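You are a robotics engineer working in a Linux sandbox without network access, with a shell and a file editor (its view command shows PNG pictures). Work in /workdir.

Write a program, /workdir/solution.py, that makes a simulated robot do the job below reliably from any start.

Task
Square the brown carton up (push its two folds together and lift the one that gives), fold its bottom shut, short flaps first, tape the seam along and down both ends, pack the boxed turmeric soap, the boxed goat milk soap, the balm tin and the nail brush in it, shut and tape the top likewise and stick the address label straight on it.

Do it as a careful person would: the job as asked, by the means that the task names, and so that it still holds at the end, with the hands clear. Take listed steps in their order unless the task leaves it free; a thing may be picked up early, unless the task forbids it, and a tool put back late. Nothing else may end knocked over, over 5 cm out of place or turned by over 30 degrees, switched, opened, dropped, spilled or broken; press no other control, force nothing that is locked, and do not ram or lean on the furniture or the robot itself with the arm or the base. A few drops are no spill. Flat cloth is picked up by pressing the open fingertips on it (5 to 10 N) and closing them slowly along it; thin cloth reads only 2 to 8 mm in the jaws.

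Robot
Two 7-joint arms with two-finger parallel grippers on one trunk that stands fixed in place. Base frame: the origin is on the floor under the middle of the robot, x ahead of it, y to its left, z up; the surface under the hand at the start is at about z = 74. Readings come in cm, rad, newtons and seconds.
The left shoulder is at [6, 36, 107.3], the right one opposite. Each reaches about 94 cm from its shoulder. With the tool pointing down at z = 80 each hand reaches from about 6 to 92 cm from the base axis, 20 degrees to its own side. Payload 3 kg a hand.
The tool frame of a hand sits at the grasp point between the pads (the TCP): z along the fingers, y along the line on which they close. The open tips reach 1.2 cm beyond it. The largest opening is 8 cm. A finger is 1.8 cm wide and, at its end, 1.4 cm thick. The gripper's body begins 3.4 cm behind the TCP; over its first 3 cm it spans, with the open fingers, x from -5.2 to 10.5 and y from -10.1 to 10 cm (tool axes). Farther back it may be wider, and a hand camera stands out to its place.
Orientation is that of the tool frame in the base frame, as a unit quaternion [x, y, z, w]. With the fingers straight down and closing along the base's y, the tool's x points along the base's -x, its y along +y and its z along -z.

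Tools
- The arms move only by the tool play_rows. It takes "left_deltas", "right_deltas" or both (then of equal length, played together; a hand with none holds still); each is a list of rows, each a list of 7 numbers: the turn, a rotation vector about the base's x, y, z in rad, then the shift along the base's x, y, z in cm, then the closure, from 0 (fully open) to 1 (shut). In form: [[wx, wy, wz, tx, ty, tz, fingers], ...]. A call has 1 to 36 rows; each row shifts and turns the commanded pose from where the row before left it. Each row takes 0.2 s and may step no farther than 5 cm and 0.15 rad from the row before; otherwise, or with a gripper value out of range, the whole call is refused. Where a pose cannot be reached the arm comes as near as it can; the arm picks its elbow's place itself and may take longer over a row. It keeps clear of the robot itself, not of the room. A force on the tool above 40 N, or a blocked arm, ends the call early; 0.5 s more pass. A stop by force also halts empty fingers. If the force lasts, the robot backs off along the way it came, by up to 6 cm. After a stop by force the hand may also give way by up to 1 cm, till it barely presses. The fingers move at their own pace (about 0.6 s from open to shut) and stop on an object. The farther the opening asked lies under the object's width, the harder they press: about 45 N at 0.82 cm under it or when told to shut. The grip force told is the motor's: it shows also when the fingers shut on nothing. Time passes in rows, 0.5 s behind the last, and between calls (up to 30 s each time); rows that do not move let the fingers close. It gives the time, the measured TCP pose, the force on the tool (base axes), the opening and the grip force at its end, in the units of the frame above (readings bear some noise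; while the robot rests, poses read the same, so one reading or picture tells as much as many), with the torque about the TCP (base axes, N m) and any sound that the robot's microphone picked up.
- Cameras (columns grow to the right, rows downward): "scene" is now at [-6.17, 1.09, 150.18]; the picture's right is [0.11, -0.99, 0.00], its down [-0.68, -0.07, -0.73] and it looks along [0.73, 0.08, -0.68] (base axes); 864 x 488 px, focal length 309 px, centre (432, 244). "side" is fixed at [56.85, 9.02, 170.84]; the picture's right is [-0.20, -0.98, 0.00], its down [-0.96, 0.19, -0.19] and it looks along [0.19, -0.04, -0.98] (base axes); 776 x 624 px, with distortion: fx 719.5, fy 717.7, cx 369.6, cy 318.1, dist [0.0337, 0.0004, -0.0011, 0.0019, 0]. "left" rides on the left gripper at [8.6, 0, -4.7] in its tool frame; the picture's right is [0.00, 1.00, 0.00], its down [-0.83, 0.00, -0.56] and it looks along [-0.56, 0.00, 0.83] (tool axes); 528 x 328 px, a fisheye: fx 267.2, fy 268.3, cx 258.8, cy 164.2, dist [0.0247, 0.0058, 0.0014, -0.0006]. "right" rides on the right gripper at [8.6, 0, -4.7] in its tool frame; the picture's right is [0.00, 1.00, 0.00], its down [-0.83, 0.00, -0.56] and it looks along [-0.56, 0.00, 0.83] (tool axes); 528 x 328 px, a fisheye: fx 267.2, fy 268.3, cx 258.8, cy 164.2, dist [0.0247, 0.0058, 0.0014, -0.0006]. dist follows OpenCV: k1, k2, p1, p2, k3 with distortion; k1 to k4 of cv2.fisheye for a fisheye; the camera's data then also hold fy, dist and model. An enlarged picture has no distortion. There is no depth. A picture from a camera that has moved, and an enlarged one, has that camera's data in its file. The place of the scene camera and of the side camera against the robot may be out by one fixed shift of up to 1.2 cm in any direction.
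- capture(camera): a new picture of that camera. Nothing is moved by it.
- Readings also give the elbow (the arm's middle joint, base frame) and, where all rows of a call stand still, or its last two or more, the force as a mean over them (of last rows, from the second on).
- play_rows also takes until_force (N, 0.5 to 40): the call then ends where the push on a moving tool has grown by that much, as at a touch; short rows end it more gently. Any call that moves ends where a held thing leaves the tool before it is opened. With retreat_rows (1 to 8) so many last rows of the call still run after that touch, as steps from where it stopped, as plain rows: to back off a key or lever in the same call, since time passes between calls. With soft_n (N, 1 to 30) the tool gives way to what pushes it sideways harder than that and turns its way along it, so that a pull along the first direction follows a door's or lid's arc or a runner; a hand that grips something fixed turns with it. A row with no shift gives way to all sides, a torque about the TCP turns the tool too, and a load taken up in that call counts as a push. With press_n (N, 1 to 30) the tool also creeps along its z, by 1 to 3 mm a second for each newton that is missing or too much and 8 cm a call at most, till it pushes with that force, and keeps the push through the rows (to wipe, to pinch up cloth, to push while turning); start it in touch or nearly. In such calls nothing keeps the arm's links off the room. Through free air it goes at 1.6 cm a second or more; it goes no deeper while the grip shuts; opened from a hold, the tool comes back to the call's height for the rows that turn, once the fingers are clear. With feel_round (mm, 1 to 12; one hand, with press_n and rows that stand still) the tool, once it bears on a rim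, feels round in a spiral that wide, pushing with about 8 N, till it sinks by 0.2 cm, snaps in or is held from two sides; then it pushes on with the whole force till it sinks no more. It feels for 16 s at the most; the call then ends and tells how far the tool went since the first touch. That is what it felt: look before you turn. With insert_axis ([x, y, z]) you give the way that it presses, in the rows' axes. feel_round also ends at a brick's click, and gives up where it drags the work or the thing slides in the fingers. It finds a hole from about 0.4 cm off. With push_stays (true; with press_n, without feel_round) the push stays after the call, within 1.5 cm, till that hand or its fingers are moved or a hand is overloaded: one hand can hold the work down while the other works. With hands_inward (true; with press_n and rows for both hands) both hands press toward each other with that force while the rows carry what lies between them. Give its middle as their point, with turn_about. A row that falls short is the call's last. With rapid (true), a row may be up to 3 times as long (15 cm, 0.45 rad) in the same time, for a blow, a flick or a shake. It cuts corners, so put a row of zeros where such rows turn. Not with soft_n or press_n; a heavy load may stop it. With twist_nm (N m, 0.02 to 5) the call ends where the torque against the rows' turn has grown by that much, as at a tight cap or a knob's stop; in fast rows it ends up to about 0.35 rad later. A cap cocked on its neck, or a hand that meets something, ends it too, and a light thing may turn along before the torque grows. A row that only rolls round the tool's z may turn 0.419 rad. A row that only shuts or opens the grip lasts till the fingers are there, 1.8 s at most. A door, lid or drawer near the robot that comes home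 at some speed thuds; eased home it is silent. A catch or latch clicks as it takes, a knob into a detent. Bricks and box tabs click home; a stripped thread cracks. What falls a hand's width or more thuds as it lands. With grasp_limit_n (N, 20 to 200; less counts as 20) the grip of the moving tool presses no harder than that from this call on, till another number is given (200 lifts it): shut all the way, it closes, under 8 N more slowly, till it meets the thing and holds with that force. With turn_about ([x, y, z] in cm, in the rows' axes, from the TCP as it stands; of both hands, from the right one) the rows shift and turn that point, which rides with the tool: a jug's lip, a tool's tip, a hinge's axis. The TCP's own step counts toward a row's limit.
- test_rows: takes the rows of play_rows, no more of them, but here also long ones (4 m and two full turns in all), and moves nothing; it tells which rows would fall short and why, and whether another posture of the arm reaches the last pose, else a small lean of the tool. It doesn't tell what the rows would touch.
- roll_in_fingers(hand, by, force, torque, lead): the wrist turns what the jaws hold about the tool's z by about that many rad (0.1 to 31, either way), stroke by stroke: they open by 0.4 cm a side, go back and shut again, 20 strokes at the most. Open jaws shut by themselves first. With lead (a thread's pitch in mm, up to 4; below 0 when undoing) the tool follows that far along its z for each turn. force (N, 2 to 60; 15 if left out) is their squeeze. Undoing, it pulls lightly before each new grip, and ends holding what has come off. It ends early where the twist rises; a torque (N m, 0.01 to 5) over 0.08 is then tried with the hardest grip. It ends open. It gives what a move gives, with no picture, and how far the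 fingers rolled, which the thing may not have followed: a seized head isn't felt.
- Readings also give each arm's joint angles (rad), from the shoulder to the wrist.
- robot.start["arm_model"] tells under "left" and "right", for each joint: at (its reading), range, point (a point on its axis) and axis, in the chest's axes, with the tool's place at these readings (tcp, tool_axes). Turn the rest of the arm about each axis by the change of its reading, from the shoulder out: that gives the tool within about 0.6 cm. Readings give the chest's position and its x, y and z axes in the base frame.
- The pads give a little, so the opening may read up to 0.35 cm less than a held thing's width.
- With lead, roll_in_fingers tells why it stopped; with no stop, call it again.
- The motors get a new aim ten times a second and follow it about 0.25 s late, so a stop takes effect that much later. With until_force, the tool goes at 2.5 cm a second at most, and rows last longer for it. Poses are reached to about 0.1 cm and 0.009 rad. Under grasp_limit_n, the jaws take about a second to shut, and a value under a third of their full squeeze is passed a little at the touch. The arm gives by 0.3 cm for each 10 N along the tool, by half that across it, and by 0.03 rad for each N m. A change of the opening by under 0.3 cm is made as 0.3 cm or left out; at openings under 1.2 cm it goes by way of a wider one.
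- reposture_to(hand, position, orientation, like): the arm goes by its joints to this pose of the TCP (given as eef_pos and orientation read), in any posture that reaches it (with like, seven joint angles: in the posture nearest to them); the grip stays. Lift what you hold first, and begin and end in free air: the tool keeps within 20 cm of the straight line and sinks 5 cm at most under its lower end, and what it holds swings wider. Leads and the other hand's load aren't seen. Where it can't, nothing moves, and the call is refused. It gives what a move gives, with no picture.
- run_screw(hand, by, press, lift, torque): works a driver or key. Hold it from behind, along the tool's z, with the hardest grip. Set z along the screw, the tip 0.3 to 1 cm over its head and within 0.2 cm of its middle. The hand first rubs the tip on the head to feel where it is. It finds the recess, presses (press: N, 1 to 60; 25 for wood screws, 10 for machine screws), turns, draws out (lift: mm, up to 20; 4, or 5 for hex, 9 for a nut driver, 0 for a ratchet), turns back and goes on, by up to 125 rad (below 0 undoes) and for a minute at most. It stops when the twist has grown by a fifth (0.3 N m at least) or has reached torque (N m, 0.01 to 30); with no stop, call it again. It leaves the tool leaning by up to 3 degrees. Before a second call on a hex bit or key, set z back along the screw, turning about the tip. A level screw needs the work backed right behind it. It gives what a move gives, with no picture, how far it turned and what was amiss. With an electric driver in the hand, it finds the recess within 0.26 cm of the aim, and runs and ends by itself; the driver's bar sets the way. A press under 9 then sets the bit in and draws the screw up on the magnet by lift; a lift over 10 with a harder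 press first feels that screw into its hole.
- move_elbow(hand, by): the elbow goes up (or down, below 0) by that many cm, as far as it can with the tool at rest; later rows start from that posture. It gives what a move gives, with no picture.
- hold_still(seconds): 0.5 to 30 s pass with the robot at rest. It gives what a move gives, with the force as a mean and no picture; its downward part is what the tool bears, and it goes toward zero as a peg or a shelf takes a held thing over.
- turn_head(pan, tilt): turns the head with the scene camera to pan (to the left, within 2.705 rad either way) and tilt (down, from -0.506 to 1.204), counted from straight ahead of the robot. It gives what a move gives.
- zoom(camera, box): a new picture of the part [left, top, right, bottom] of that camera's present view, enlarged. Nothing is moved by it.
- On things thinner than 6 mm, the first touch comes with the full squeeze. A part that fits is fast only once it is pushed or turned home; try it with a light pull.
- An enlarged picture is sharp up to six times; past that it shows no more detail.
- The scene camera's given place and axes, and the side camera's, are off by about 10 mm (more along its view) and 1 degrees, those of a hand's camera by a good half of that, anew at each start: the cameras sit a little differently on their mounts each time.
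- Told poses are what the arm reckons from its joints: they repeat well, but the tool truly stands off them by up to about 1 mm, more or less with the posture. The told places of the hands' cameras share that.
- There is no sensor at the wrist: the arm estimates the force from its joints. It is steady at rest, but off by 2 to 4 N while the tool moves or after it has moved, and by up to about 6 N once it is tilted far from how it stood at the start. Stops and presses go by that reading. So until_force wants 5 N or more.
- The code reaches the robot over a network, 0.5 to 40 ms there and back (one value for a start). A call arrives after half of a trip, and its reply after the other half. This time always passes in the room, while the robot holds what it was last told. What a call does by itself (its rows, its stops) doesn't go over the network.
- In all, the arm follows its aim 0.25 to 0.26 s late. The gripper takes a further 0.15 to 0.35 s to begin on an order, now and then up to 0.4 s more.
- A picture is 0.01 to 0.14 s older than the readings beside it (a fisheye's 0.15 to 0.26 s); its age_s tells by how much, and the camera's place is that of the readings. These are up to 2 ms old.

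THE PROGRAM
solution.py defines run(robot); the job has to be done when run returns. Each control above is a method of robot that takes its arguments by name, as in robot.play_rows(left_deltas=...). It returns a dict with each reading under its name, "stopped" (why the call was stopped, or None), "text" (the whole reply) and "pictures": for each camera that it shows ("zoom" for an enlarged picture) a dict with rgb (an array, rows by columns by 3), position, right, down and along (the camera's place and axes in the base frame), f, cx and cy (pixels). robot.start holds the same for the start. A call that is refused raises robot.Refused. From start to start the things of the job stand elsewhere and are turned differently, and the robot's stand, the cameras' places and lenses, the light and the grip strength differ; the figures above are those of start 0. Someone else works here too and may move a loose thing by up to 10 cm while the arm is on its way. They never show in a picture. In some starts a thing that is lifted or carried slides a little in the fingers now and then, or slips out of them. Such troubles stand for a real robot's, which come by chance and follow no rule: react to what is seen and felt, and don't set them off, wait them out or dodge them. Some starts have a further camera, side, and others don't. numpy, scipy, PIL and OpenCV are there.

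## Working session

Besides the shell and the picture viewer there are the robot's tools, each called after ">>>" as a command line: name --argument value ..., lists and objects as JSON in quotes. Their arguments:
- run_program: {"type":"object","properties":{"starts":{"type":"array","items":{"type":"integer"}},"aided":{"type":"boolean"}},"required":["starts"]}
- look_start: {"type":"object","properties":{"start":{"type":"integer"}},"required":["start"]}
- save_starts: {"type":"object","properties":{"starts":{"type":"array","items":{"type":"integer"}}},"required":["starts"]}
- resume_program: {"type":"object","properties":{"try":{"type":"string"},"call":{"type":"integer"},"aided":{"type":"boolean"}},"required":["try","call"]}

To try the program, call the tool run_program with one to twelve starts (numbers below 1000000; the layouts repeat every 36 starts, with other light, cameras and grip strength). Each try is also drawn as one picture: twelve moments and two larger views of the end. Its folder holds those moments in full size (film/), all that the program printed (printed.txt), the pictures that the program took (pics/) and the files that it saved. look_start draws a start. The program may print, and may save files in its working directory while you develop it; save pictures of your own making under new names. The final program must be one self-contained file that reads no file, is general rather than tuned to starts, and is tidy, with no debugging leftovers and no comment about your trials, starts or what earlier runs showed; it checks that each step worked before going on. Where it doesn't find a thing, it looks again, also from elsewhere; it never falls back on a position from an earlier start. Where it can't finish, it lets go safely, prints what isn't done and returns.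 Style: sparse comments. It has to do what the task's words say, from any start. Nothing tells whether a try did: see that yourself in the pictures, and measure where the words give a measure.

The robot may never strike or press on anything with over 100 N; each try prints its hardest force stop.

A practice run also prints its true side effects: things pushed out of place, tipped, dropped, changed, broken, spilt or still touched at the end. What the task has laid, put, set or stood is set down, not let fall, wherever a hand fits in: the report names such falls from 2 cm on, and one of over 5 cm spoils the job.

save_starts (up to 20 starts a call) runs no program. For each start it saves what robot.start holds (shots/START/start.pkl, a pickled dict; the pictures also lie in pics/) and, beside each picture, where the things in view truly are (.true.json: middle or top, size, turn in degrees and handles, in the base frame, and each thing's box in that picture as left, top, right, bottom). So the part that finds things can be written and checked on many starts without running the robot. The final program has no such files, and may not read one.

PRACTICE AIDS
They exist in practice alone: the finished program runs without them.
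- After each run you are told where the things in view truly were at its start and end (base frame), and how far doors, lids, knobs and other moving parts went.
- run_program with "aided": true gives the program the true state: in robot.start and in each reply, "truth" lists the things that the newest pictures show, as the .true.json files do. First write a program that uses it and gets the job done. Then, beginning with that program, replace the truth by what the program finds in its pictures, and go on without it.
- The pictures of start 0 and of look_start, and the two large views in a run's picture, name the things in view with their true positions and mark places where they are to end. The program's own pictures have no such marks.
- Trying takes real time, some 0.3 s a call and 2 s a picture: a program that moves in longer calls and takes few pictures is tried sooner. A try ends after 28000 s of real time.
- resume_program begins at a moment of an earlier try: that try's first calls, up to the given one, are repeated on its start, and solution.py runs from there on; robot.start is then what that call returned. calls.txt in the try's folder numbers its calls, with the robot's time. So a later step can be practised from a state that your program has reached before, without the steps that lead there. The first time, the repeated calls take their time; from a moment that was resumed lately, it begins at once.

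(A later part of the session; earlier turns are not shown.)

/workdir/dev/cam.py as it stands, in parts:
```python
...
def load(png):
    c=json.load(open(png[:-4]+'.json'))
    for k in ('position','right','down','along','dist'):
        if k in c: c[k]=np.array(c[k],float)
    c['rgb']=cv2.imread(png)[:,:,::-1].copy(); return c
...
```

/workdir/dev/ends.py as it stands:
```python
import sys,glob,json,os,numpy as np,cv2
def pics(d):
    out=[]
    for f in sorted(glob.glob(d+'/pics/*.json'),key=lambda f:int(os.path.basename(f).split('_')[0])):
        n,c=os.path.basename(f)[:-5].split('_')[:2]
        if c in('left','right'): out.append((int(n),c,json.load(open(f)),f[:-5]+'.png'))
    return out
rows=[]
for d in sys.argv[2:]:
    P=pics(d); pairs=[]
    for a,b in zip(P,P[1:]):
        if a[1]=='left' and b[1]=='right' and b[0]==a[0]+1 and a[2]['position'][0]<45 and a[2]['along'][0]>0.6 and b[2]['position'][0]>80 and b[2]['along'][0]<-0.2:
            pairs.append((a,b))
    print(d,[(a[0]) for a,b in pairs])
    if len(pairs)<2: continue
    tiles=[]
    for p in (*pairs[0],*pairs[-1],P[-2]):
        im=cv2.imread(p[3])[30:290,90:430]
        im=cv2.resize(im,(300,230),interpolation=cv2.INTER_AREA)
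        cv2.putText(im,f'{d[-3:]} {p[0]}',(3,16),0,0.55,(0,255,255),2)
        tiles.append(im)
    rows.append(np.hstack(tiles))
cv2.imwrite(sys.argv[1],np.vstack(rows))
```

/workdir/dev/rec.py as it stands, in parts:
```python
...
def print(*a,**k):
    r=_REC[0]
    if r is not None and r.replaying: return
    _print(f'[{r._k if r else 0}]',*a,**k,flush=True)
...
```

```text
truly, at the start (base frame, cm): brown carton middle [74.9, 1.2, 74.2], turned -106.0 degrees; boxed turmeric soap middle [61.3, 24.8, 75.8], turned -90.0 degrees; brown carton inside top [70.9, 2.4, 81.8], turned -106.0 degrees; boxed goat milk soap middle [61.9, 36.8, 75.8], turned -85.0 degrees; balm tin middle [71.3, 23.8, 75.8], turned -93.0 degrees; nail brush middle [72.2, 35.8, 75.9], turned -99.0 degrees; address label middle [87.1, 24.7, 81.5], turned -96.0 degrees; brown carton back bottom flap middle [62.4, -10.7, 75.1], turned to 0.0 degrees (shut 90.0, open 0.0); brown carton back wall middle [70.7, -13.1, 75.1], turned to 178.0 degrees (shut 90.0, open 0.0); brown carton right bottom flap middle [61.8, -14.2, 74.4], turned to -0.0 degrees (shut 90.0, open 0.0); brown carton back top flap middle [78.9, -15.6, 75.1], turned to 0.0 degrees (shut 90.0, open 0.0); brown carton front bottom flap middle [66.6, 3.7, 74.2], turned to 0.0 degrees (shut 90.0, open 0.0); brown carton left bottom flap middle [68.0, 6.9, 74.8], turned to 0.0 degrees (shut 90.0, open 0.0); brown carton left wall middle [75.9, 4.6, 74.8], turned to 2.0 degrees (shut 90.0, open 0.0); goods mat middle [66.8, 30.6, 74.2], turned -93.0 degrees; brown carton front top flap middle [83.2, -1.2, 74.2], turned to 0.0 degrees (shut 90.0, open 0.0)
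truly, at the end (base frame, cm): brown carton middle [67.8, 2.6, 79.0], turned -19.0 degrees; boxed turmeric soap middle [64.5, -7.6, 75.6], turned 71.0 degrees; brown carton inside top [65.3, -4.7, 74.8], turned -19.0 degrees; boxed goat milk soap middle [64.4, -8.0, 78.2], turned -109.0 degrees; balm tin middle [66.9, -0.5, 75.6], turned -21.0 degrees; nail brush middle [64.8, -6.7, 81.0], turned 71.0 degrees; address label middle [66.3, -1.3, 84.0], turned -109.0 degrees; brown carton back top flap middle [64.3, -8.4, 83.8], turned to 90.4 degrees (shut 90.0, open 0.0); brown carton front top flap middle [66.6, -1.0, 83.8], turned to 90.4 degrees (shut 90.0, open 0.0); brown carton right top flap middle [72.4, -7.1, 83.2], turned to 93.1 degrees (shut 90.0, open 0.0); brown carton left top flap middle [58.5, -2.3, 83.3], turned to 91.6 degrees (shut 90.0, open 0.0); brown carton back wall middle [63.1, -12.0, 79.0], turned to 91.1 degrees (shut 90.0, open 0.0); brown carton right wall middle [76.0, -8.3, 79.0], turned to 88.9 degrees (shut 90.0, open 0.0); brown carton left wall middle [54.9, -1.1, 79.0], turned to 88.9 degrees (shut 90.0, open 0.0); brown carton back bottom flap middle [64.3, -8.4, 74.2], turned to 90.0 degrees (shut 90.0, open 0.0); brown carton front bottom flap middle [66.6, -1.0, 74.2], turned to 90.0 degrees (shut 90.0, open 0.0)
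truly, parts that move: brown carton back bottom flap turns from 90 (shut) to 0 (open) degrees: 0 at the start, -1.9 to 90.4 on the way, 90 at the end; brown carton back wall turns from 90 (shut) to 0 (open) degrees: 178 at the start, 45.1 to 178 on the way, 91.1 at the end; brown carton right bottom flap turns from 90 (shut) to 0 (open) degrees: -0 at the start, -0.1 to 155.4 on the way, 89.7 at the end; brown carton back top flap turns from 90 (shut) to 0 (open) degrees: 0 at the start, -96.1 to 90.4 on the way, 90.4 at the end; brown carton front bottom flap turns from 90 (shut) to 0 (open) degrees: 0 at the start, 0 to 90.5 on the way, 90 at the end; brown carton left bottom flap turns from 90 (shut) to 0 (open) degrees: 0 at the start, 0 to 158.8 on the way, 90.3 at the end; brown carton left wall turns from 90 (shut) to 0 (open) degrees: 2 at the start, 2 to 134.9 on the way, 88.9 at the end; brown carton front top flap turns from 90 (shut) to 0 (open) degrees: 0 at the start, -95.7 to 90.4 on the way, 90.4 at the end
The carton is packed, taped and labelled.

start 187: the program ran to its end; ended at 921 s after 567 calls; force stops 0; side effects: none; picture: runs/120_start187/film.png
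truly, at the start (base frame, cm): brown carton middle [68.8, -0.1, 74.2], turned -81.0 degrees; boxed turmeric soap middle [62.3, 24.5, 75.8], turned -90.0 degrees; brown carton inside top [64.7, -0.7, 81.8], turned -81.0 degrees; boxed goat milk soap middle [62.9, 36.5, 75.8], turned -86.0 degrees; balm tin middle [72.2, 23.5, 75.8], turned -93.0 degrees; nail brush middle [73.3, 35.5, 75.9], turned -99.0 degrees; address label middle [84.9, 23.3, 81.5], turned -97.0 degrees; goods mat middle [67.8, 30.2, 74.2], turned -93.0 degrees; brown carton back bottom flap middle [62.6, -16.2, 75.1], turned to 0.0 degrees (shut 90.0, open 0.0); brown carton front bottom flap middle [60.3, -1.4, 74.2], turned to 0.0 degrees (shut 90.0, open 0.0); brown carton left bottom flap middle [60.2, 2.2, 74.8], turned to 0.0 degrees (shut 90.0, open 0.0); brown carton back wall middle [71.1, -14.9, 75.1], turned to 178.0 degrees (shut 90.0, open 0.0); brown carton left wall middle [68.3, 3.4, 74.8], turned to 2.0 degrees (shut 90.0, open 0.0); brown carton back top flap middle [79.7, -13.6, 75.1], turned to 0.0 degrees (shut 90.0, open 0.0); brown carton front top flap middle [77.4, 1.2, 74.2], turned to 0.0 degrees (shut 90.0, open 0.0); brown carton left top flap middle [76.5, 4.7, 74.8], turned to 0.0 degrees (shut 90.0, open 0.0)
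truly, at the end (base frame, cm): brown carton middle [67.9, 2.0, 79.0], turned -19.0 degrees; boxed turmeric soap middle [64.5, -8.2, 75.6], turned 72.0 degrees; brown carton inside top [65.4, -5.3, 74.8], turned -19.0 degrees; boxed goat milk soap middle [64.4, -8.6, 78.2], turned -109.0 degrees; balm tin middle [66.9, -1.3, 75.6], turned -22.0 degrees; nail brush middle [64.8, -7.4, 81.0], turned -109.0 degrees; address label middle [66.2, -1.6, 84.0], turned -109.0 degrees; brown carton back top flap middle [64.2, -9.0, 83.8], turned to 90.4 degrees (shut 90.0, open 0.0); brown carton front top flap middle [66.6, -1.6, 83.8], turned to 90.5 degrees (shut 90.0, open 0.0); brown carton left top flap middle [58.5, -2.9, 83.2], turned to 93.0 degrees (shut 90.0, open 0.0); brown carton right top flap middle [72.4, -7.7, 83.2], turned to 93.2 degrees (shut 90.0, open 0.0); brown carton back wall middle [63.0, -12.6, 79.0], turned to 90.6 degrees (shut 90.0, open 0.0); brown carton left wall middle [54.9, -1.6, 79.0], turned to 89.4 degrees (shut 90.0, open 0.0); brown carton right wall middle [76.0, -9.0, 79.0], turned to 89.4 degrees (shut 90.0, open 0.0); brown carton back bottom flap middle [64.2, -9.0, 74.2], turned to 90.0 degrees (shut 90.0, open 0.0); brown carton front bottom flap middle [66.6, -1.6, 74.2], turned to 90.0 degrees (shut 90.0, open 0.0)
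truly, parts that move: brown carton back bottom flap turns from 90 (shut) to 0 (open) degrees: 0 at the start, -1.9 to 90.4 on the way, 90 at the end; brown carton front bottom flap turns from 90 (shut) to 0 (open) degrees: 0 at the start, 0 to 90.5 on the way, 90 at the end; brown carton left bottom flap turns from 90 (shut) to 0 (open) degrees: 0 at the start, 0 to 157.2 on the way, 89.7 at the end; brown carton back wall turns from 90 (shut) to 0 (open) degrees: 178 at the start, 45 to 178 on the way, 90.6 at the end; brown carton left wall turns from 90 (shut) to 0 (open) degrees: 2 at the start, 2 to 135 on the way, 89.4 at the end; brown carton back top flap turns from 90 (shut) to 0 (open) degrees: 0 at the start, -96.7 to 90.5 on the way, 90.4 at the end; brown carton front top flap turns from 90 (shut) to 0 (open) degrees: 0 at the start, -95.3 to 90.5 on the way, 90.5 at the end; brown carton left top flap turns from 90 (shut) to 0 (open) degrees: 0 at the start, -17.9 to 156.3 on the way, 93 at the end
The carton is packed, taped and labelled.

start 188: the program ran to its end; ended at 929 s after 585 calls; force stops 0; side effects: none; picture: runs/120_start188/film.png
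truly, at the start (base frame, cm): brown carton middle [71.9, 2.9, 74.2], turned -82.0 degrees; boxed turmeric soap middle [62.2, 24.1, 75.8], turned -96.0 degrees; brown carton inside top [67.7, 2.3, 81.9], turned -82.0 degrees; boxed goat milk soap middle [63.9, 35.9, 75.8], turned -91.0 degrees; balm tin middle [72.0, 22.1, 75.8], turned -98.0 degrees; nail brush middle [74.2, 33.9, 75.9], turned -104.0 degrees; address label middle [86.3, 23.6, 81.5], turned -95.0 degrees; brown carton front bottom flap middle [63.4, 1.6, 74.2], turned to 0.0 degrees (shut 90.0, open 0.0); brown carton left bottom flap middle [63.2, 5.2, 74.8], turned to 0.0 degrees (shut 90.0, open 0.0); brown carton back bottom flap middle [65.6, -13.2, 75.1], turned to 0.0 degrees (shut 90.0, open 0.0); brown carton left wall middle [71.4, 6.4, 74.8], turned to 2.0 degrees (shut 90.0, open 0.0); brown carton back wall middle [74.1, -11.9, 75.1], turned to 178.0 degrees (shut 90.0, open 0.0); goods mat middle [68.2, 29.3, 74.2], turned -98.0 degrees; brown carton left top flap middle [79.5, 7.6, 74.8], turned to 0.0 degrees (shut 90.0, open 0.0); brown carton front top flap middle [80.4, 4.2, 74.2], turned to 0.0 degrees (shut 90.0, open 0.0); brown carton back top flap middle [82.6, -10.7, 75.1], turned to 0.0 degrees (shut 90.0, open 0.0)
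truly, at the end (base frame, cm): brown carton middle [67.4, 2.6, 79.0], turned -18.0 degrees; boxed turmeric soap middle [64.4, -7.5, 75.6], turned 72.0 degrees; brown carton inside top [65.0, -4.7, 74.8], turned -18.0 degrees; boxed goat milk soap middle [64.2, -8.1, 78.2], turned -108.0 degrees; balm tin middle [66.6, -0.8, 75.6], turned -26.0 degrees; nail brush middle [64.5, -6.8, 81.0], turned -108.0 degrees; address label middle [66.0, -1.3, 84.0], turned -108.0 degrees; brown carton back top flap middle [64.1, -8.5, 83.8], turned to 90.4 degrees (shut 90.0, open 0.0); brown carton front top flap middle [66.2, -1.0, 83.8], turned to 90.4 degrees (shut 90.0, open 0.0); brown carton left top flap middle [58.2, -2.4, 83.3], turned to 91.9 degrees (shut 90.0, open 0.0); brown carton right top flap middle [72.1, -7.1, 83.2], turned to 93.4 degrees (shut 90.0, open 0.0); brown carton back wall middle [62.9, -12.1, 79.0], turned to 91.1 degrees (shut 90.0, open 0.0); brown carton right wall middle [75.8, -8.2, 79.0], turned to 88.9 degrees (shut 90.0, open 0.0); brown carton left wall middle [54.5, -1.3, 79.0], turned to 88.9 degrees (shut 90.0, open 0.0); brown carton back bottom flap middle [64.1, -8.5, 74.2], turned to 90.0 degrees (shut 90.0, open 0.0); brown carton front bottom flap middle [66.2, -1.0, 74.2], turned to 90.0 degrees (shut 90.0, open 0.0)
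truly, parts that move: brown carton front bottom flap turns from 90 (shut) to 0 (open) degrees: 0 at the start, 0 to 90.5 on the way, 90 at the end; brown carton left bottom flap turns from 90 (shut) to 0 (open) degrees: 0 at the start, 0 to 159.3 on the way, 90.4 at the end; brown carton back bottom flap turns from 90 (shut) to 0 (open) degrees: 0 at the start, -1.9 to 90.4 on the way, 90 at the end; brown carton left wall turns from 90 (shut) to 0 (open) degrees: 2 at the start, 2 to 134.9 on the way, 88.9 at the end; brown carton back wall turns from 90 (shut) to 0 (open) degrees: 178 at the start, 45.1 to 178 on the way, 91.1 at the end; brown carton left top flap turns from 90 (shut) to 0 (open) degrees: 0 at the start, -17.3 to 156.6 on the way, 91.9 at the end; brown carton front top flap turns from 90 (shut) to 0 (open) degrees: 0 at the start, -95.5 to 90.4 on the way, 90.4 at the end; brown carton back top flap turns from 90 (shut) to 0 (open) degrees: 0 at the start, -96.4 to 90.5 on the way, 90.4 at the end
The carton is packed, taped and labelled.

start 189: the program ran to its end; ended at 938 s after 585 calls; force stops 0; side effects: none; picture: runs/120_start189/film.png
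truly, at the start (base frame, cm): brown carton middle [72.2, 2.6, 74.2], turned -93.0 degrees; boxed turmeric soap middle [62.4, 22.2, 75.8], turned -84.0 degrees; brown carton inside top [67.9, 2.8, 81.8], turned -93.0 degrees; boxed goat milk soap middle [61.6, 34.2, 75.8], turned -79.0 degrees; balm tin middle [72.4, 22.4, 75.8], turned -86.0 degrees; nail brush middle [72.0, 34.4, 75.9], turned -92.0 degrees; address label middle [85.9, 26.1, 81.5], turned -126.0 degrees; brown carton back bottom flap middle [62.7, -12.0, 75.1], turned to 0.0 degrees (shut 90.0, open 0.0); goods mat middle [67.2, 28.5, 74.2], turned -86.0 degrees; brown carton back wall middle [71.4, -12.4, 75.1], turned to 178.0 degrees (shut 90.0, open 0.0); brown carton back top flap middle [80.0, -12.9, 75.1], turned to 0.0 degrees (shut 90.0, open 0.0); brown carton front bottom flap middle [63.5, 3.0, 74.2], turned to 0.0 degrees (shut 90.0, open 0.0); brown carton left bottom flap middle [64.1, 6.5, 74.8], turned to 0.0 degrees (shut 90.0, open 0.0); brown carton left wall middle [72.3, 6.1, 74.8], turned to 2.0 degrees (shut 90.0, open 0.0); red tape gun middle [72.2, -37.4, 77.4], turned 10.0 degrees; brown carton front top flap middle [80.8, 2.1, 74.2], turned to 0.0 degrees (shut 90.0, open 0.0)
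truly, at the end (base frame, cm): brown carton middle [67.6, 2.4, 79.0], turned -18.0 degrees; boxed turmeric soap middle [64.4, -7.9, 75.6], turned 72.0 degrees; brown carton inside top [65.2, -4.8, 74.8], turned -18.0 degrees; boxed goat milk soap middle [64.3, -8.2, 78.2], turned -108.0 degrees; balm tin middle [66.7, -0.7, 75.6], turned -30.0 degrees; nail brush middle [64.7, -6.9, 81.0], turned 72.0 degrees; address label middle [66.1, -1.3, 84.0], turned -107.0 degrees; brown carton back top flap middle [64.2, -8.6, 83.8], turned to 90.4 degrees (shut 90.0, open 0.0); brown carton front top flap middle [66.4, -1.2, 83.8], turned to 90.5 degrees (shut 90.0, open 0.0); brown carton left top flap middle [58.3, -2.5, 83.2], turned to 92.7 degrees (shut 90.0, open 0.0); brown carton right top flap middle [72.3, -7.2, 83.2], turned to 93.5 degrees (shut 90.0, open 0.0); brown carton back wall middle [63.0, -12.2, 79.0], turned to 90.8 degrees (shut 90.0, open 0.0); brown carton left wall middle [54.7, -1.4, 79.0], turned to 89.2 degrees (shut 90.0, open 0.0); brown carton right wall middle [75.9, -8.4, 79.0], turned to 89.2 degrees (shut 90.0, open 0.0); brown carton back bottom flap middle [64.2, -8.6, 74.2], turned to 90.0 degrees (shut 90.0, open 0.0); brown carton front bottom flap middle [66.4, -1.2, 74.2], turned to 90.0 degrees (shut 90.0, open 0.0)
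truly, parts that move: brown carton back bottom flap turns from 90 (shut) to 0 (open) degrees: 0 at the start, -1.9 to 90.4 on the way, 90 at the end; brown carton back wall turns from 90 (shut) to 0 (open) degrees: 178 at the start, 45.2 to 178 on the way, 90.8 at the end; brown carton back top flap turns from 90 (shut) to 0 (open) degrees: 0 at the start, -98.2 to 90.5 on the way, 90.4 at the end; brown carton front bottom flap turns from 90 (shut) to 0 (open) degrees: 0 at the start, 0 to 90.5 on the way, 90 at the end; brown carton left bottom flap turns from 90 (shut) to 0 (open) degrees: 0 at the start, 0 to 157.3 on the way, 89.7 at the end; brown carton left wall turns from 90 (shut) to 0 (open) degrees: 2 at the start, 2 to 134.8 on the way, 89.2 at the end; brown carton front top flap turns from 90 (shut) to 0 (open) degrees: 0 at the start, -96.9 to 90.5 on the way, 90.5 at the end; brown carton left top flap turns from 90 (shut) to 0 (open) degrees: 0 at the start, -17.7 to 155.8 on the way, 92.7 at the end
The carton is packed, taped and labelled.

start 190: the program ran to its end; ended at 921 s after 587 calls; force stops 0; side effects: none; picture: runs/120_start190/film.png
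truly, at the start (base frame, cm): brown carton middle [71.3, 2.2, 74.2], turned -85.0 degrees; boxed turmeric soap middle [61.9, 25.7, 75.8], turned -99.0 degrees; brown carton inside top [67.1, 1.8, 81.8], turned -85.0 degrees; boxed goat milk soap middle [64.2, 37.5, 75.8], turned -94.0 degrees; balm tin middle [71.6, 23.3, 75.8], turned -101.0 degrees; nail brush middle [74.3, 35.0, 75.9], turned -107.0 degrees; address label middle [87.0, 22.5, 81.5], turned -85.0 degrees; goods mat middle [68.2, 30.6, 74.2], turned -101.0 degrees; brown carton front bottom flap middle [62.7, 1.5, 74.2], turned to 0.0 degrees (shut 90.0, open 0.0); brown carton left bottom flap middle [62.8, 5.0, 74.8], turned to 0.0 degrees (shut 90.0, open 0.0); brown carton back bottom flap middle [64.0, -13.5, 75.1], turned to 0.0 degrees (shut 90.0, open 0.0); brown carton right bottom flap middle [64.6, -16.9, 74.4], turned to -0.0 degrees (shut 90.0, open 0.0); brown carton left wall middle [71.0, 5.7, 74.8], turned to 2.0 degrees (shut 90.0, open 0.0); brown carton back wall middle [72.6, -12.8, 75.1], turned to 178.0 degrees (shut 90.0, open 0.0)
truly, at the end (base frame, cm): brown carton middle [67.9, 2.5, 79.0], turned -18.0 degrees; boxed turmeric soap middle [64.6, -7.7, 75.6], turned 72.0 degrees; brown carton inside top [65.5, -4.8, 74.8], turned -18.0 degrees; boxed goat milk soap middle [64.4, -8.1, 78.2], turned -108.0 degrees; balm tin middle [66.9, -0.6, 75.6], turned -28.0 degrees; nail brush middle [64.9, -6.7, 81.0], turned -107.0 degrees; address label middle [66.3, -1.4, 84.0], turned -107.0 degrees; brown carton front top flap middle [66.7, -1.1, 83.8], turned to 90.5 degrees (shut 90.0, open 0.0); brown carton back top flap middle [64.4, -8.5, 83.8], turned to 90.4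 degrees (shut 90.0, open 0.0); brown carton left top flap middle [58.5, -2.5, 83.3], turned to 92.3 degrees (shut 90.0, open 0.0); brown carton right top flap middle [72.6, -7.1, 83.2], turned to 92.6 degrees (shut 90.0, open 0.0); brown carton back wall middle [63.2, -12.1, 79.0], turned to 90.2 degrees (shut 90.0, open 0.0); brown carton left wall middle [54.9, -1.3, 79.0], turned to 89.8 degrees (shut 90.0, open 0.0); brown carton right wall middle [76.2, -8.3, 79.0], turned to 89.8 degrees (shut 90.0, open 0.0); brown carton front bottom flap middle [66.7, -1.1, 74.2], turned to 90.0 degrees (shut 90.0, open 0.0); brown carton back bottom flap middle [64.4, -8.5, 74.2], turned to 90.0 degrees (shut 90.0, open 0.0)
truly, parts that move: brown carton front bottom flap turns from 90 (shut) to 0 (open) degrees: 0 at the start, 0 to 90.5 on the way, 90 at the end; brown carton left bottom flap turns from 90 (shut) to 0 (open) degrees: 0 at the start, 0 to 157.7 on the way, 89.7 at the end; brown carton back bottom flap turns from 90 (shut) to 0 (open) degrees: 0 at the start, -2 to 90.5 on the way, 90 at the end; brown carton right bottom flap turns from 90 (shut) to 0 (open) degrees: -0 at the start, -0.1 to 155.7 on the way, 89.7 at the end; brown carton left wall turns from 90 (shut) to 0 (open) degrees: 2 at the start, 2 to 134.7 on the way, 89.8 at the end; brown carton back wall turns from 90 (shut) to 0 (open) degrees: 178 at the start, 45.3 to 178 on the way, 90.2 at the end; brown carton back top flap turns from 90 (shut) to 0 (open) degrees: 0 at the start, -96.1 to 90.5 on the way, 90.4 at the end; brown carton left top flap turns from 90 (shut) to 0 (open) degrees: 0 at the start, -17.7 to 156 on the way, 92.3 at the end
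The carton is packed, taped and labelled.

start 191: the program ran to its end; ended at 922 s after 581 calls; force stops 0; side effects: none; picture: runs/120_start191/film.png
truly, at the start (base frame, cm): brown carton middle [67.6, 0.4, 74.2], turned -97.0 degrees; boxed turmeric soap middle [60.8, 23.5, 75.8], turned -82.0 degrees; brown carton inside top [63.4, 0.9, 81.8], turned -97.0 degrees; boxed goat milk soap middle [59.7, 35.5, 75.8], turned -77.0 degrees; balm tin middle [70.8, 23.9, 75.8], turned -85.0 degrees; nail brush middle [70.1, 35.9, 75.9], turned -91.0 degrees; address label middle [85.4, 24.4, 81.5], turned -97.0 degrees; brown carton back wall middle [65.9, -14.5, 75.1], turned to 178.0 degrees (shut 90.0, open 0.0); brown carton back bottom flap middle [57.3, -13.5, 75.1], turned to 0.0 degrees (shut 90.0, open 0.0); brown carton back top flap middle [74.5, -15.4, 75.1], turned to 0.0 degrees (shut 90.0, open 0.0); brown carton right bottom flap middle [57.3, -17.0, 74.4], turned to -0.0 degrees (shut 90.0, open 0.0); brown carton front bottom flap middle [59.0, 1.4, 74.2], turned to 0.0 degrees (shut 90.0, open 0.0); brown carton left wall middle [68.0, 3.9, 74.8], turned to 2.0 degrees (shut 90.0, open 0.0); brown carton front top flap middle [76.2, -0.5, 74.2], turned to 0.0 degrees (shut 90.0, open 0.0); brown carton left bottom flap middle [59.8, 4.9, 74.8], turned to 0.0 degrees (shut 90.0, open 0.0); brown carton left top flap middle [76.2, 3.0, 74.8], turned to 0.0 degrees (shut 90.0, open 0.0)
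truly, at the end (base frame, cm): brown carton middle [67.5, 2.3, 79.0], turned -18.0 degrees; boxed turmeric soap middle [64.4, -7.8, 75.6], turned -108.0 degrees; brown carton inside top [65.1, -5.0, 74.8], turned -18.0 degrees; boxed goat milk soap middle [64.2, -8.4, 78.2], turned -108.0 degrees; balm tin middle [66.7, -1.0, 75.6], turned -28.0 degrees; nail brush middle [64.5, -7.4, 81.0], turned 71.0 degrees; address label middle [66.0, -1.7, 84.0], turned -106.0 degrees; brown carton back top flap middle [64.2, -8.8, 83.8], turned to 90.3 degrees (shut 90.0, open 0.0); brown carton front top flap middle [66.3, -1.4, 83.8], turned to 90.4 degrees (shut 90.0, open 0.0); brown carton right top flap middle [72.2, -7.5, 83.3], turned to 92.2 degrees (shut 90.0, open 0.0); brown carton left top flap middle [58.3, -2.8, 83.3], turned to 91.7 degrees (shut 90.0, open 0.0); brown carton back wall middle [63.0, -12.5, 79.0], turned to 91.3 degrees (shut 90.0, open 0.0); brown carton right wall middle [75.9, -8.6, 79.0], turned to 88.7 degrees (shut 90.0, open 0.0); brown carton left wall middle [54.6, -1.7, 79.0], turned to 88.7 degrees (shut 90.0, open 0.0); brown carton back bottom flap middle [64.2, -8.8, 74.2], turned to 90.0 degrees (shut 90.0, open 0.0); brown carton front bottom flap middle [66.3, -1.4, 74.2], turned to 90.0 degrees (shut 90.0, open 0.0)
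truly, parts that move: brown carton back wall turns from 90 (shut) to 0 (open) degrees: 178 at the start, 45 to 178 on the way, 91.3 at the end; brown carton back bottom flap turns from 90 (shut) to 0 (open) degrees: 0 at the start, -1.9 to 90.4 on the way, 90 at the end; brown carton back top flap turns from 90 (shut) to 0 (open) degrees: 0 at the start, -96.9 to 90.4 on the way, 90.3 at the end; brown carton right bottom flap turns from 90 (shut) to 0 (open) degrees: -0 at the start, -0.4 to 153.7 on the way, 89.7 at the end; brown carton front bottom flap turns from 90 (shut) to 0 (open) degrees: 0 at the start, 0 to 90.5 on the way, 90 at the end; brown carton left wall turns from 90 (shut) to 0 (open) degrees: 2 at the start, 2 to 135 on the way, 88.7 at the end; brown carton front top flap turns from 90 (shut) to 0 (open) degrees: 0 at the start, -95.3 to 90.4 on the way, 90.4 at the end; brown carton left bottom flap turns from 90 (shut) to 0 (open) degrees: 0 at the start, 0 to 158.6 on the way, 90.1 at the end
The carton is packed, taped and labelled.
```

```bash
cd /workdir && cmp solution.py dev/final_c15.py && echo same; python dev/ends.py dev/ends_c.png runs/120_start18[0-5] | awk '{printf "%s ", NF-1}'; python dev/ends.py dev/ends_d.png runs/120_start18[6-9] runs/120_start19[01] | awk '{printf "%s ", NF-1}'; echo; python - <<'E'
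import cv2,numpy as np,glob,os,json
b=np.hstack([cv2.imread('dev/ends_c.png'),cv2.imread('dev/ends_d.png')])
cv2.imwrite('dev/ends_cd.png',cv2.resize(b,None,fx=0.55,fy=0.55,interpolation=cv2.INTER_AREA))
def seq(d):
    out=[]
    for f in sorted(glob.glob(d+'/pics/*.json'),key=lambda f:int(os.path.basename(f).split('_')[0])):
        n,c=os.path.basename(f)[:-5].split('_')[:2]
        if int(n): out.append((int(n),c,np.array(json.load(open(f))['position'])))
    return out
import difflib
def kind(c,p):
    if c=='left' and p[1]>14 and p[0]<75 and p[2]<104: return 'g'
    if c=='right' and p[1]<-24 and p[2]<104: return 'T'
    return c[0]
ref=''.join(kind(c,p) for n,c,p in seq('runs/118_start157'))
for d in sorted(glob.glob('runs/118_*')+glob.glob('runs/119_*')+glob.glob('runs/120_*')):
    S=seq(d)
    if len(S)!=87:
        k=''.join(kind(c,p) for n,c,p in S)
        ops=[(S[j1][0],k[j1:j2]) for t,i1,i2,j1,j2 in difflib.SequenceMatcher(None,ref,k,autojunk=False).get_opcodes() if j2-j1>i2-i1]
        print(d[-3:],len(S)-87,ops)
E
```

```text
same
2 2 2 2 2 2 2 2 2 2 2 2 
156 12 [(520, 'rrrrrTTllTTl')]
158 1 [(438, 'l')]
159 2 [(408, 'lg')]
160 2 [(437, 'gg')]
165 1 [(368, 'g')]
166 2 [(15, 'rgr'), (382, 'gg')]
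167 10 [(619, 'TTlll'), (713, 'lrrlr')]
168 2 [(428, 'gg')]
174 2 [(427, 'gg')]
179 9 [(175, 'TTll'), (430, 'l'), (455, 'lrgl')]
180 2 [(411, 'lg')]
181 2 [(388, 'gg')]
184 4 [(507, 'rrTT')]
186 2 [(445, 'gg')]
190 2 [(14, 'rgr'), (352, 'gg')]
```

View /workdir/dev/ends_cd.png

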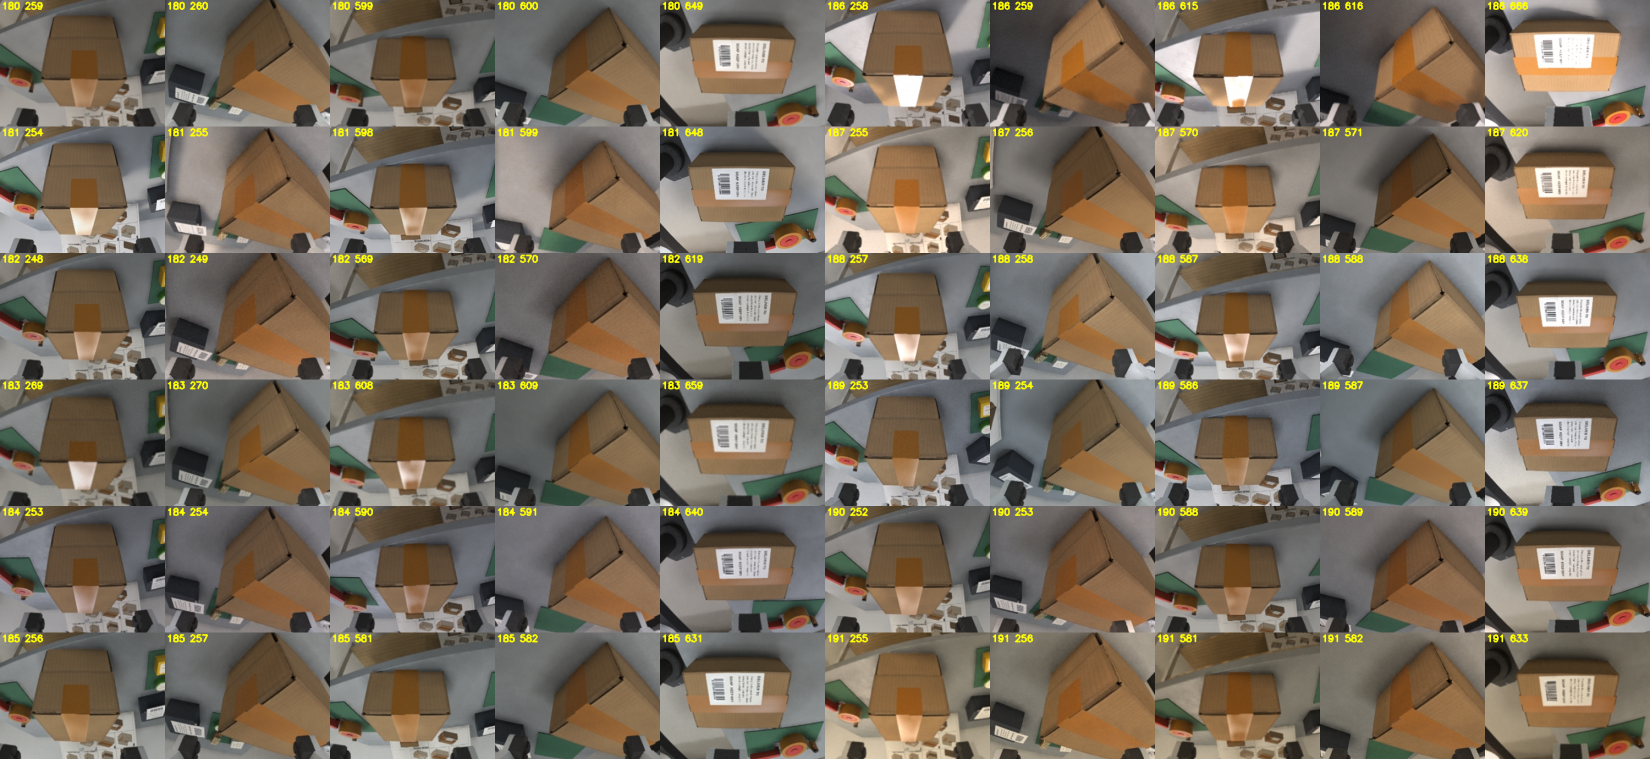

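```bash
cd /workdir && python - <<'E'
import glob,os,cv2,numpy as np
def tile(f,t):
    im=cv2.resize(cv2.imread(f),(264,164),interpolation=cv2.INTER_AREA); cv2.putText(im,t,(3,14),0,0.45,(0,255,255),1); return im
R=[]
for d,lo,hi in (('120_start184',494,530),('119_start179',175,215),('119_start179',405,436),('119_start179',437,480)):
    n=lambda f:int(os.path.basename(f).split('_')[0])
    fs=sorted([f for f in glob.glob(f'runs/{d}/pics/*.png') if lo<=n(f)<=hi],key=n)[:6]
    T=[tile(f,d[-3:]+' '+os.path.basename(f)[:-4]) for f in fs]
    R.append(np.hstack(T+[T[0]*0]*(6-len(T))))
cv2.imwrite('dev/extra.png',np.vstack(R))
E
```

```text
(no output)
```

View /workdir/dev/extra.png

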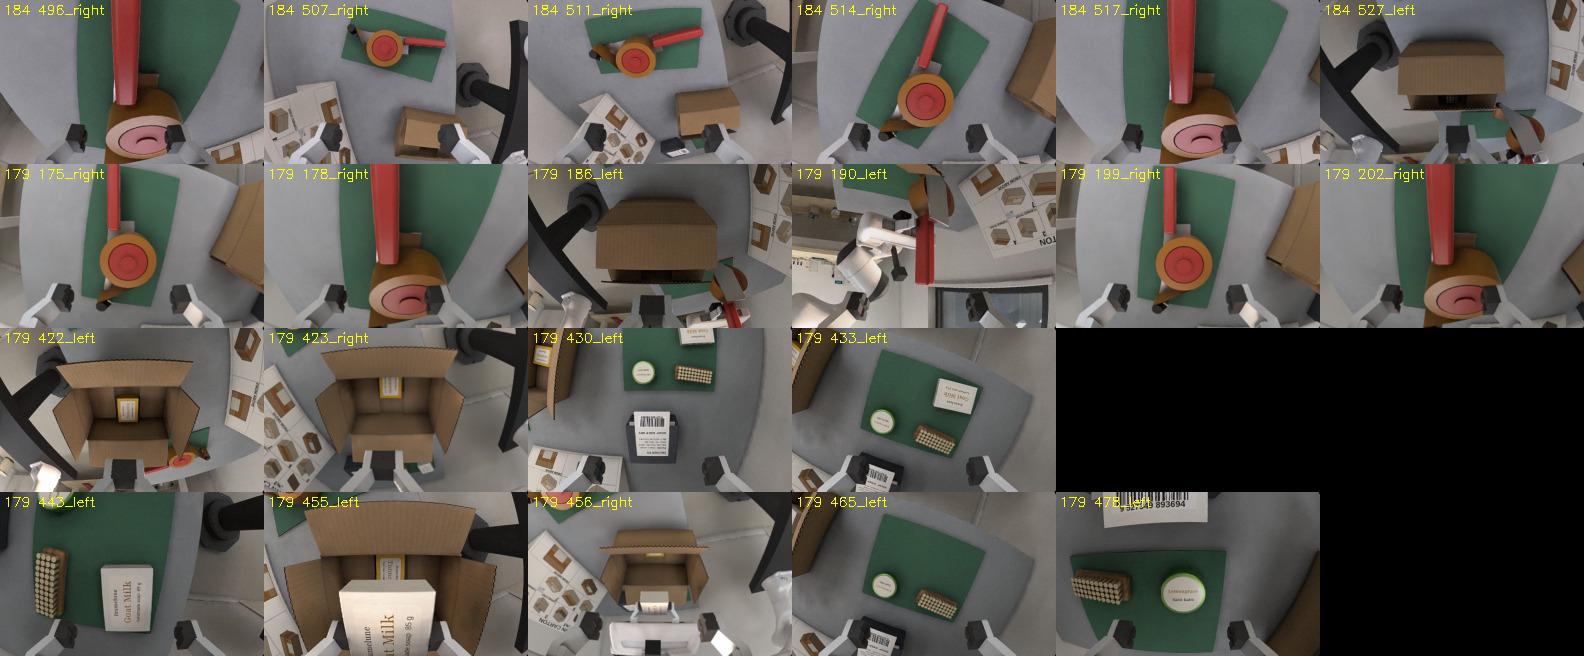

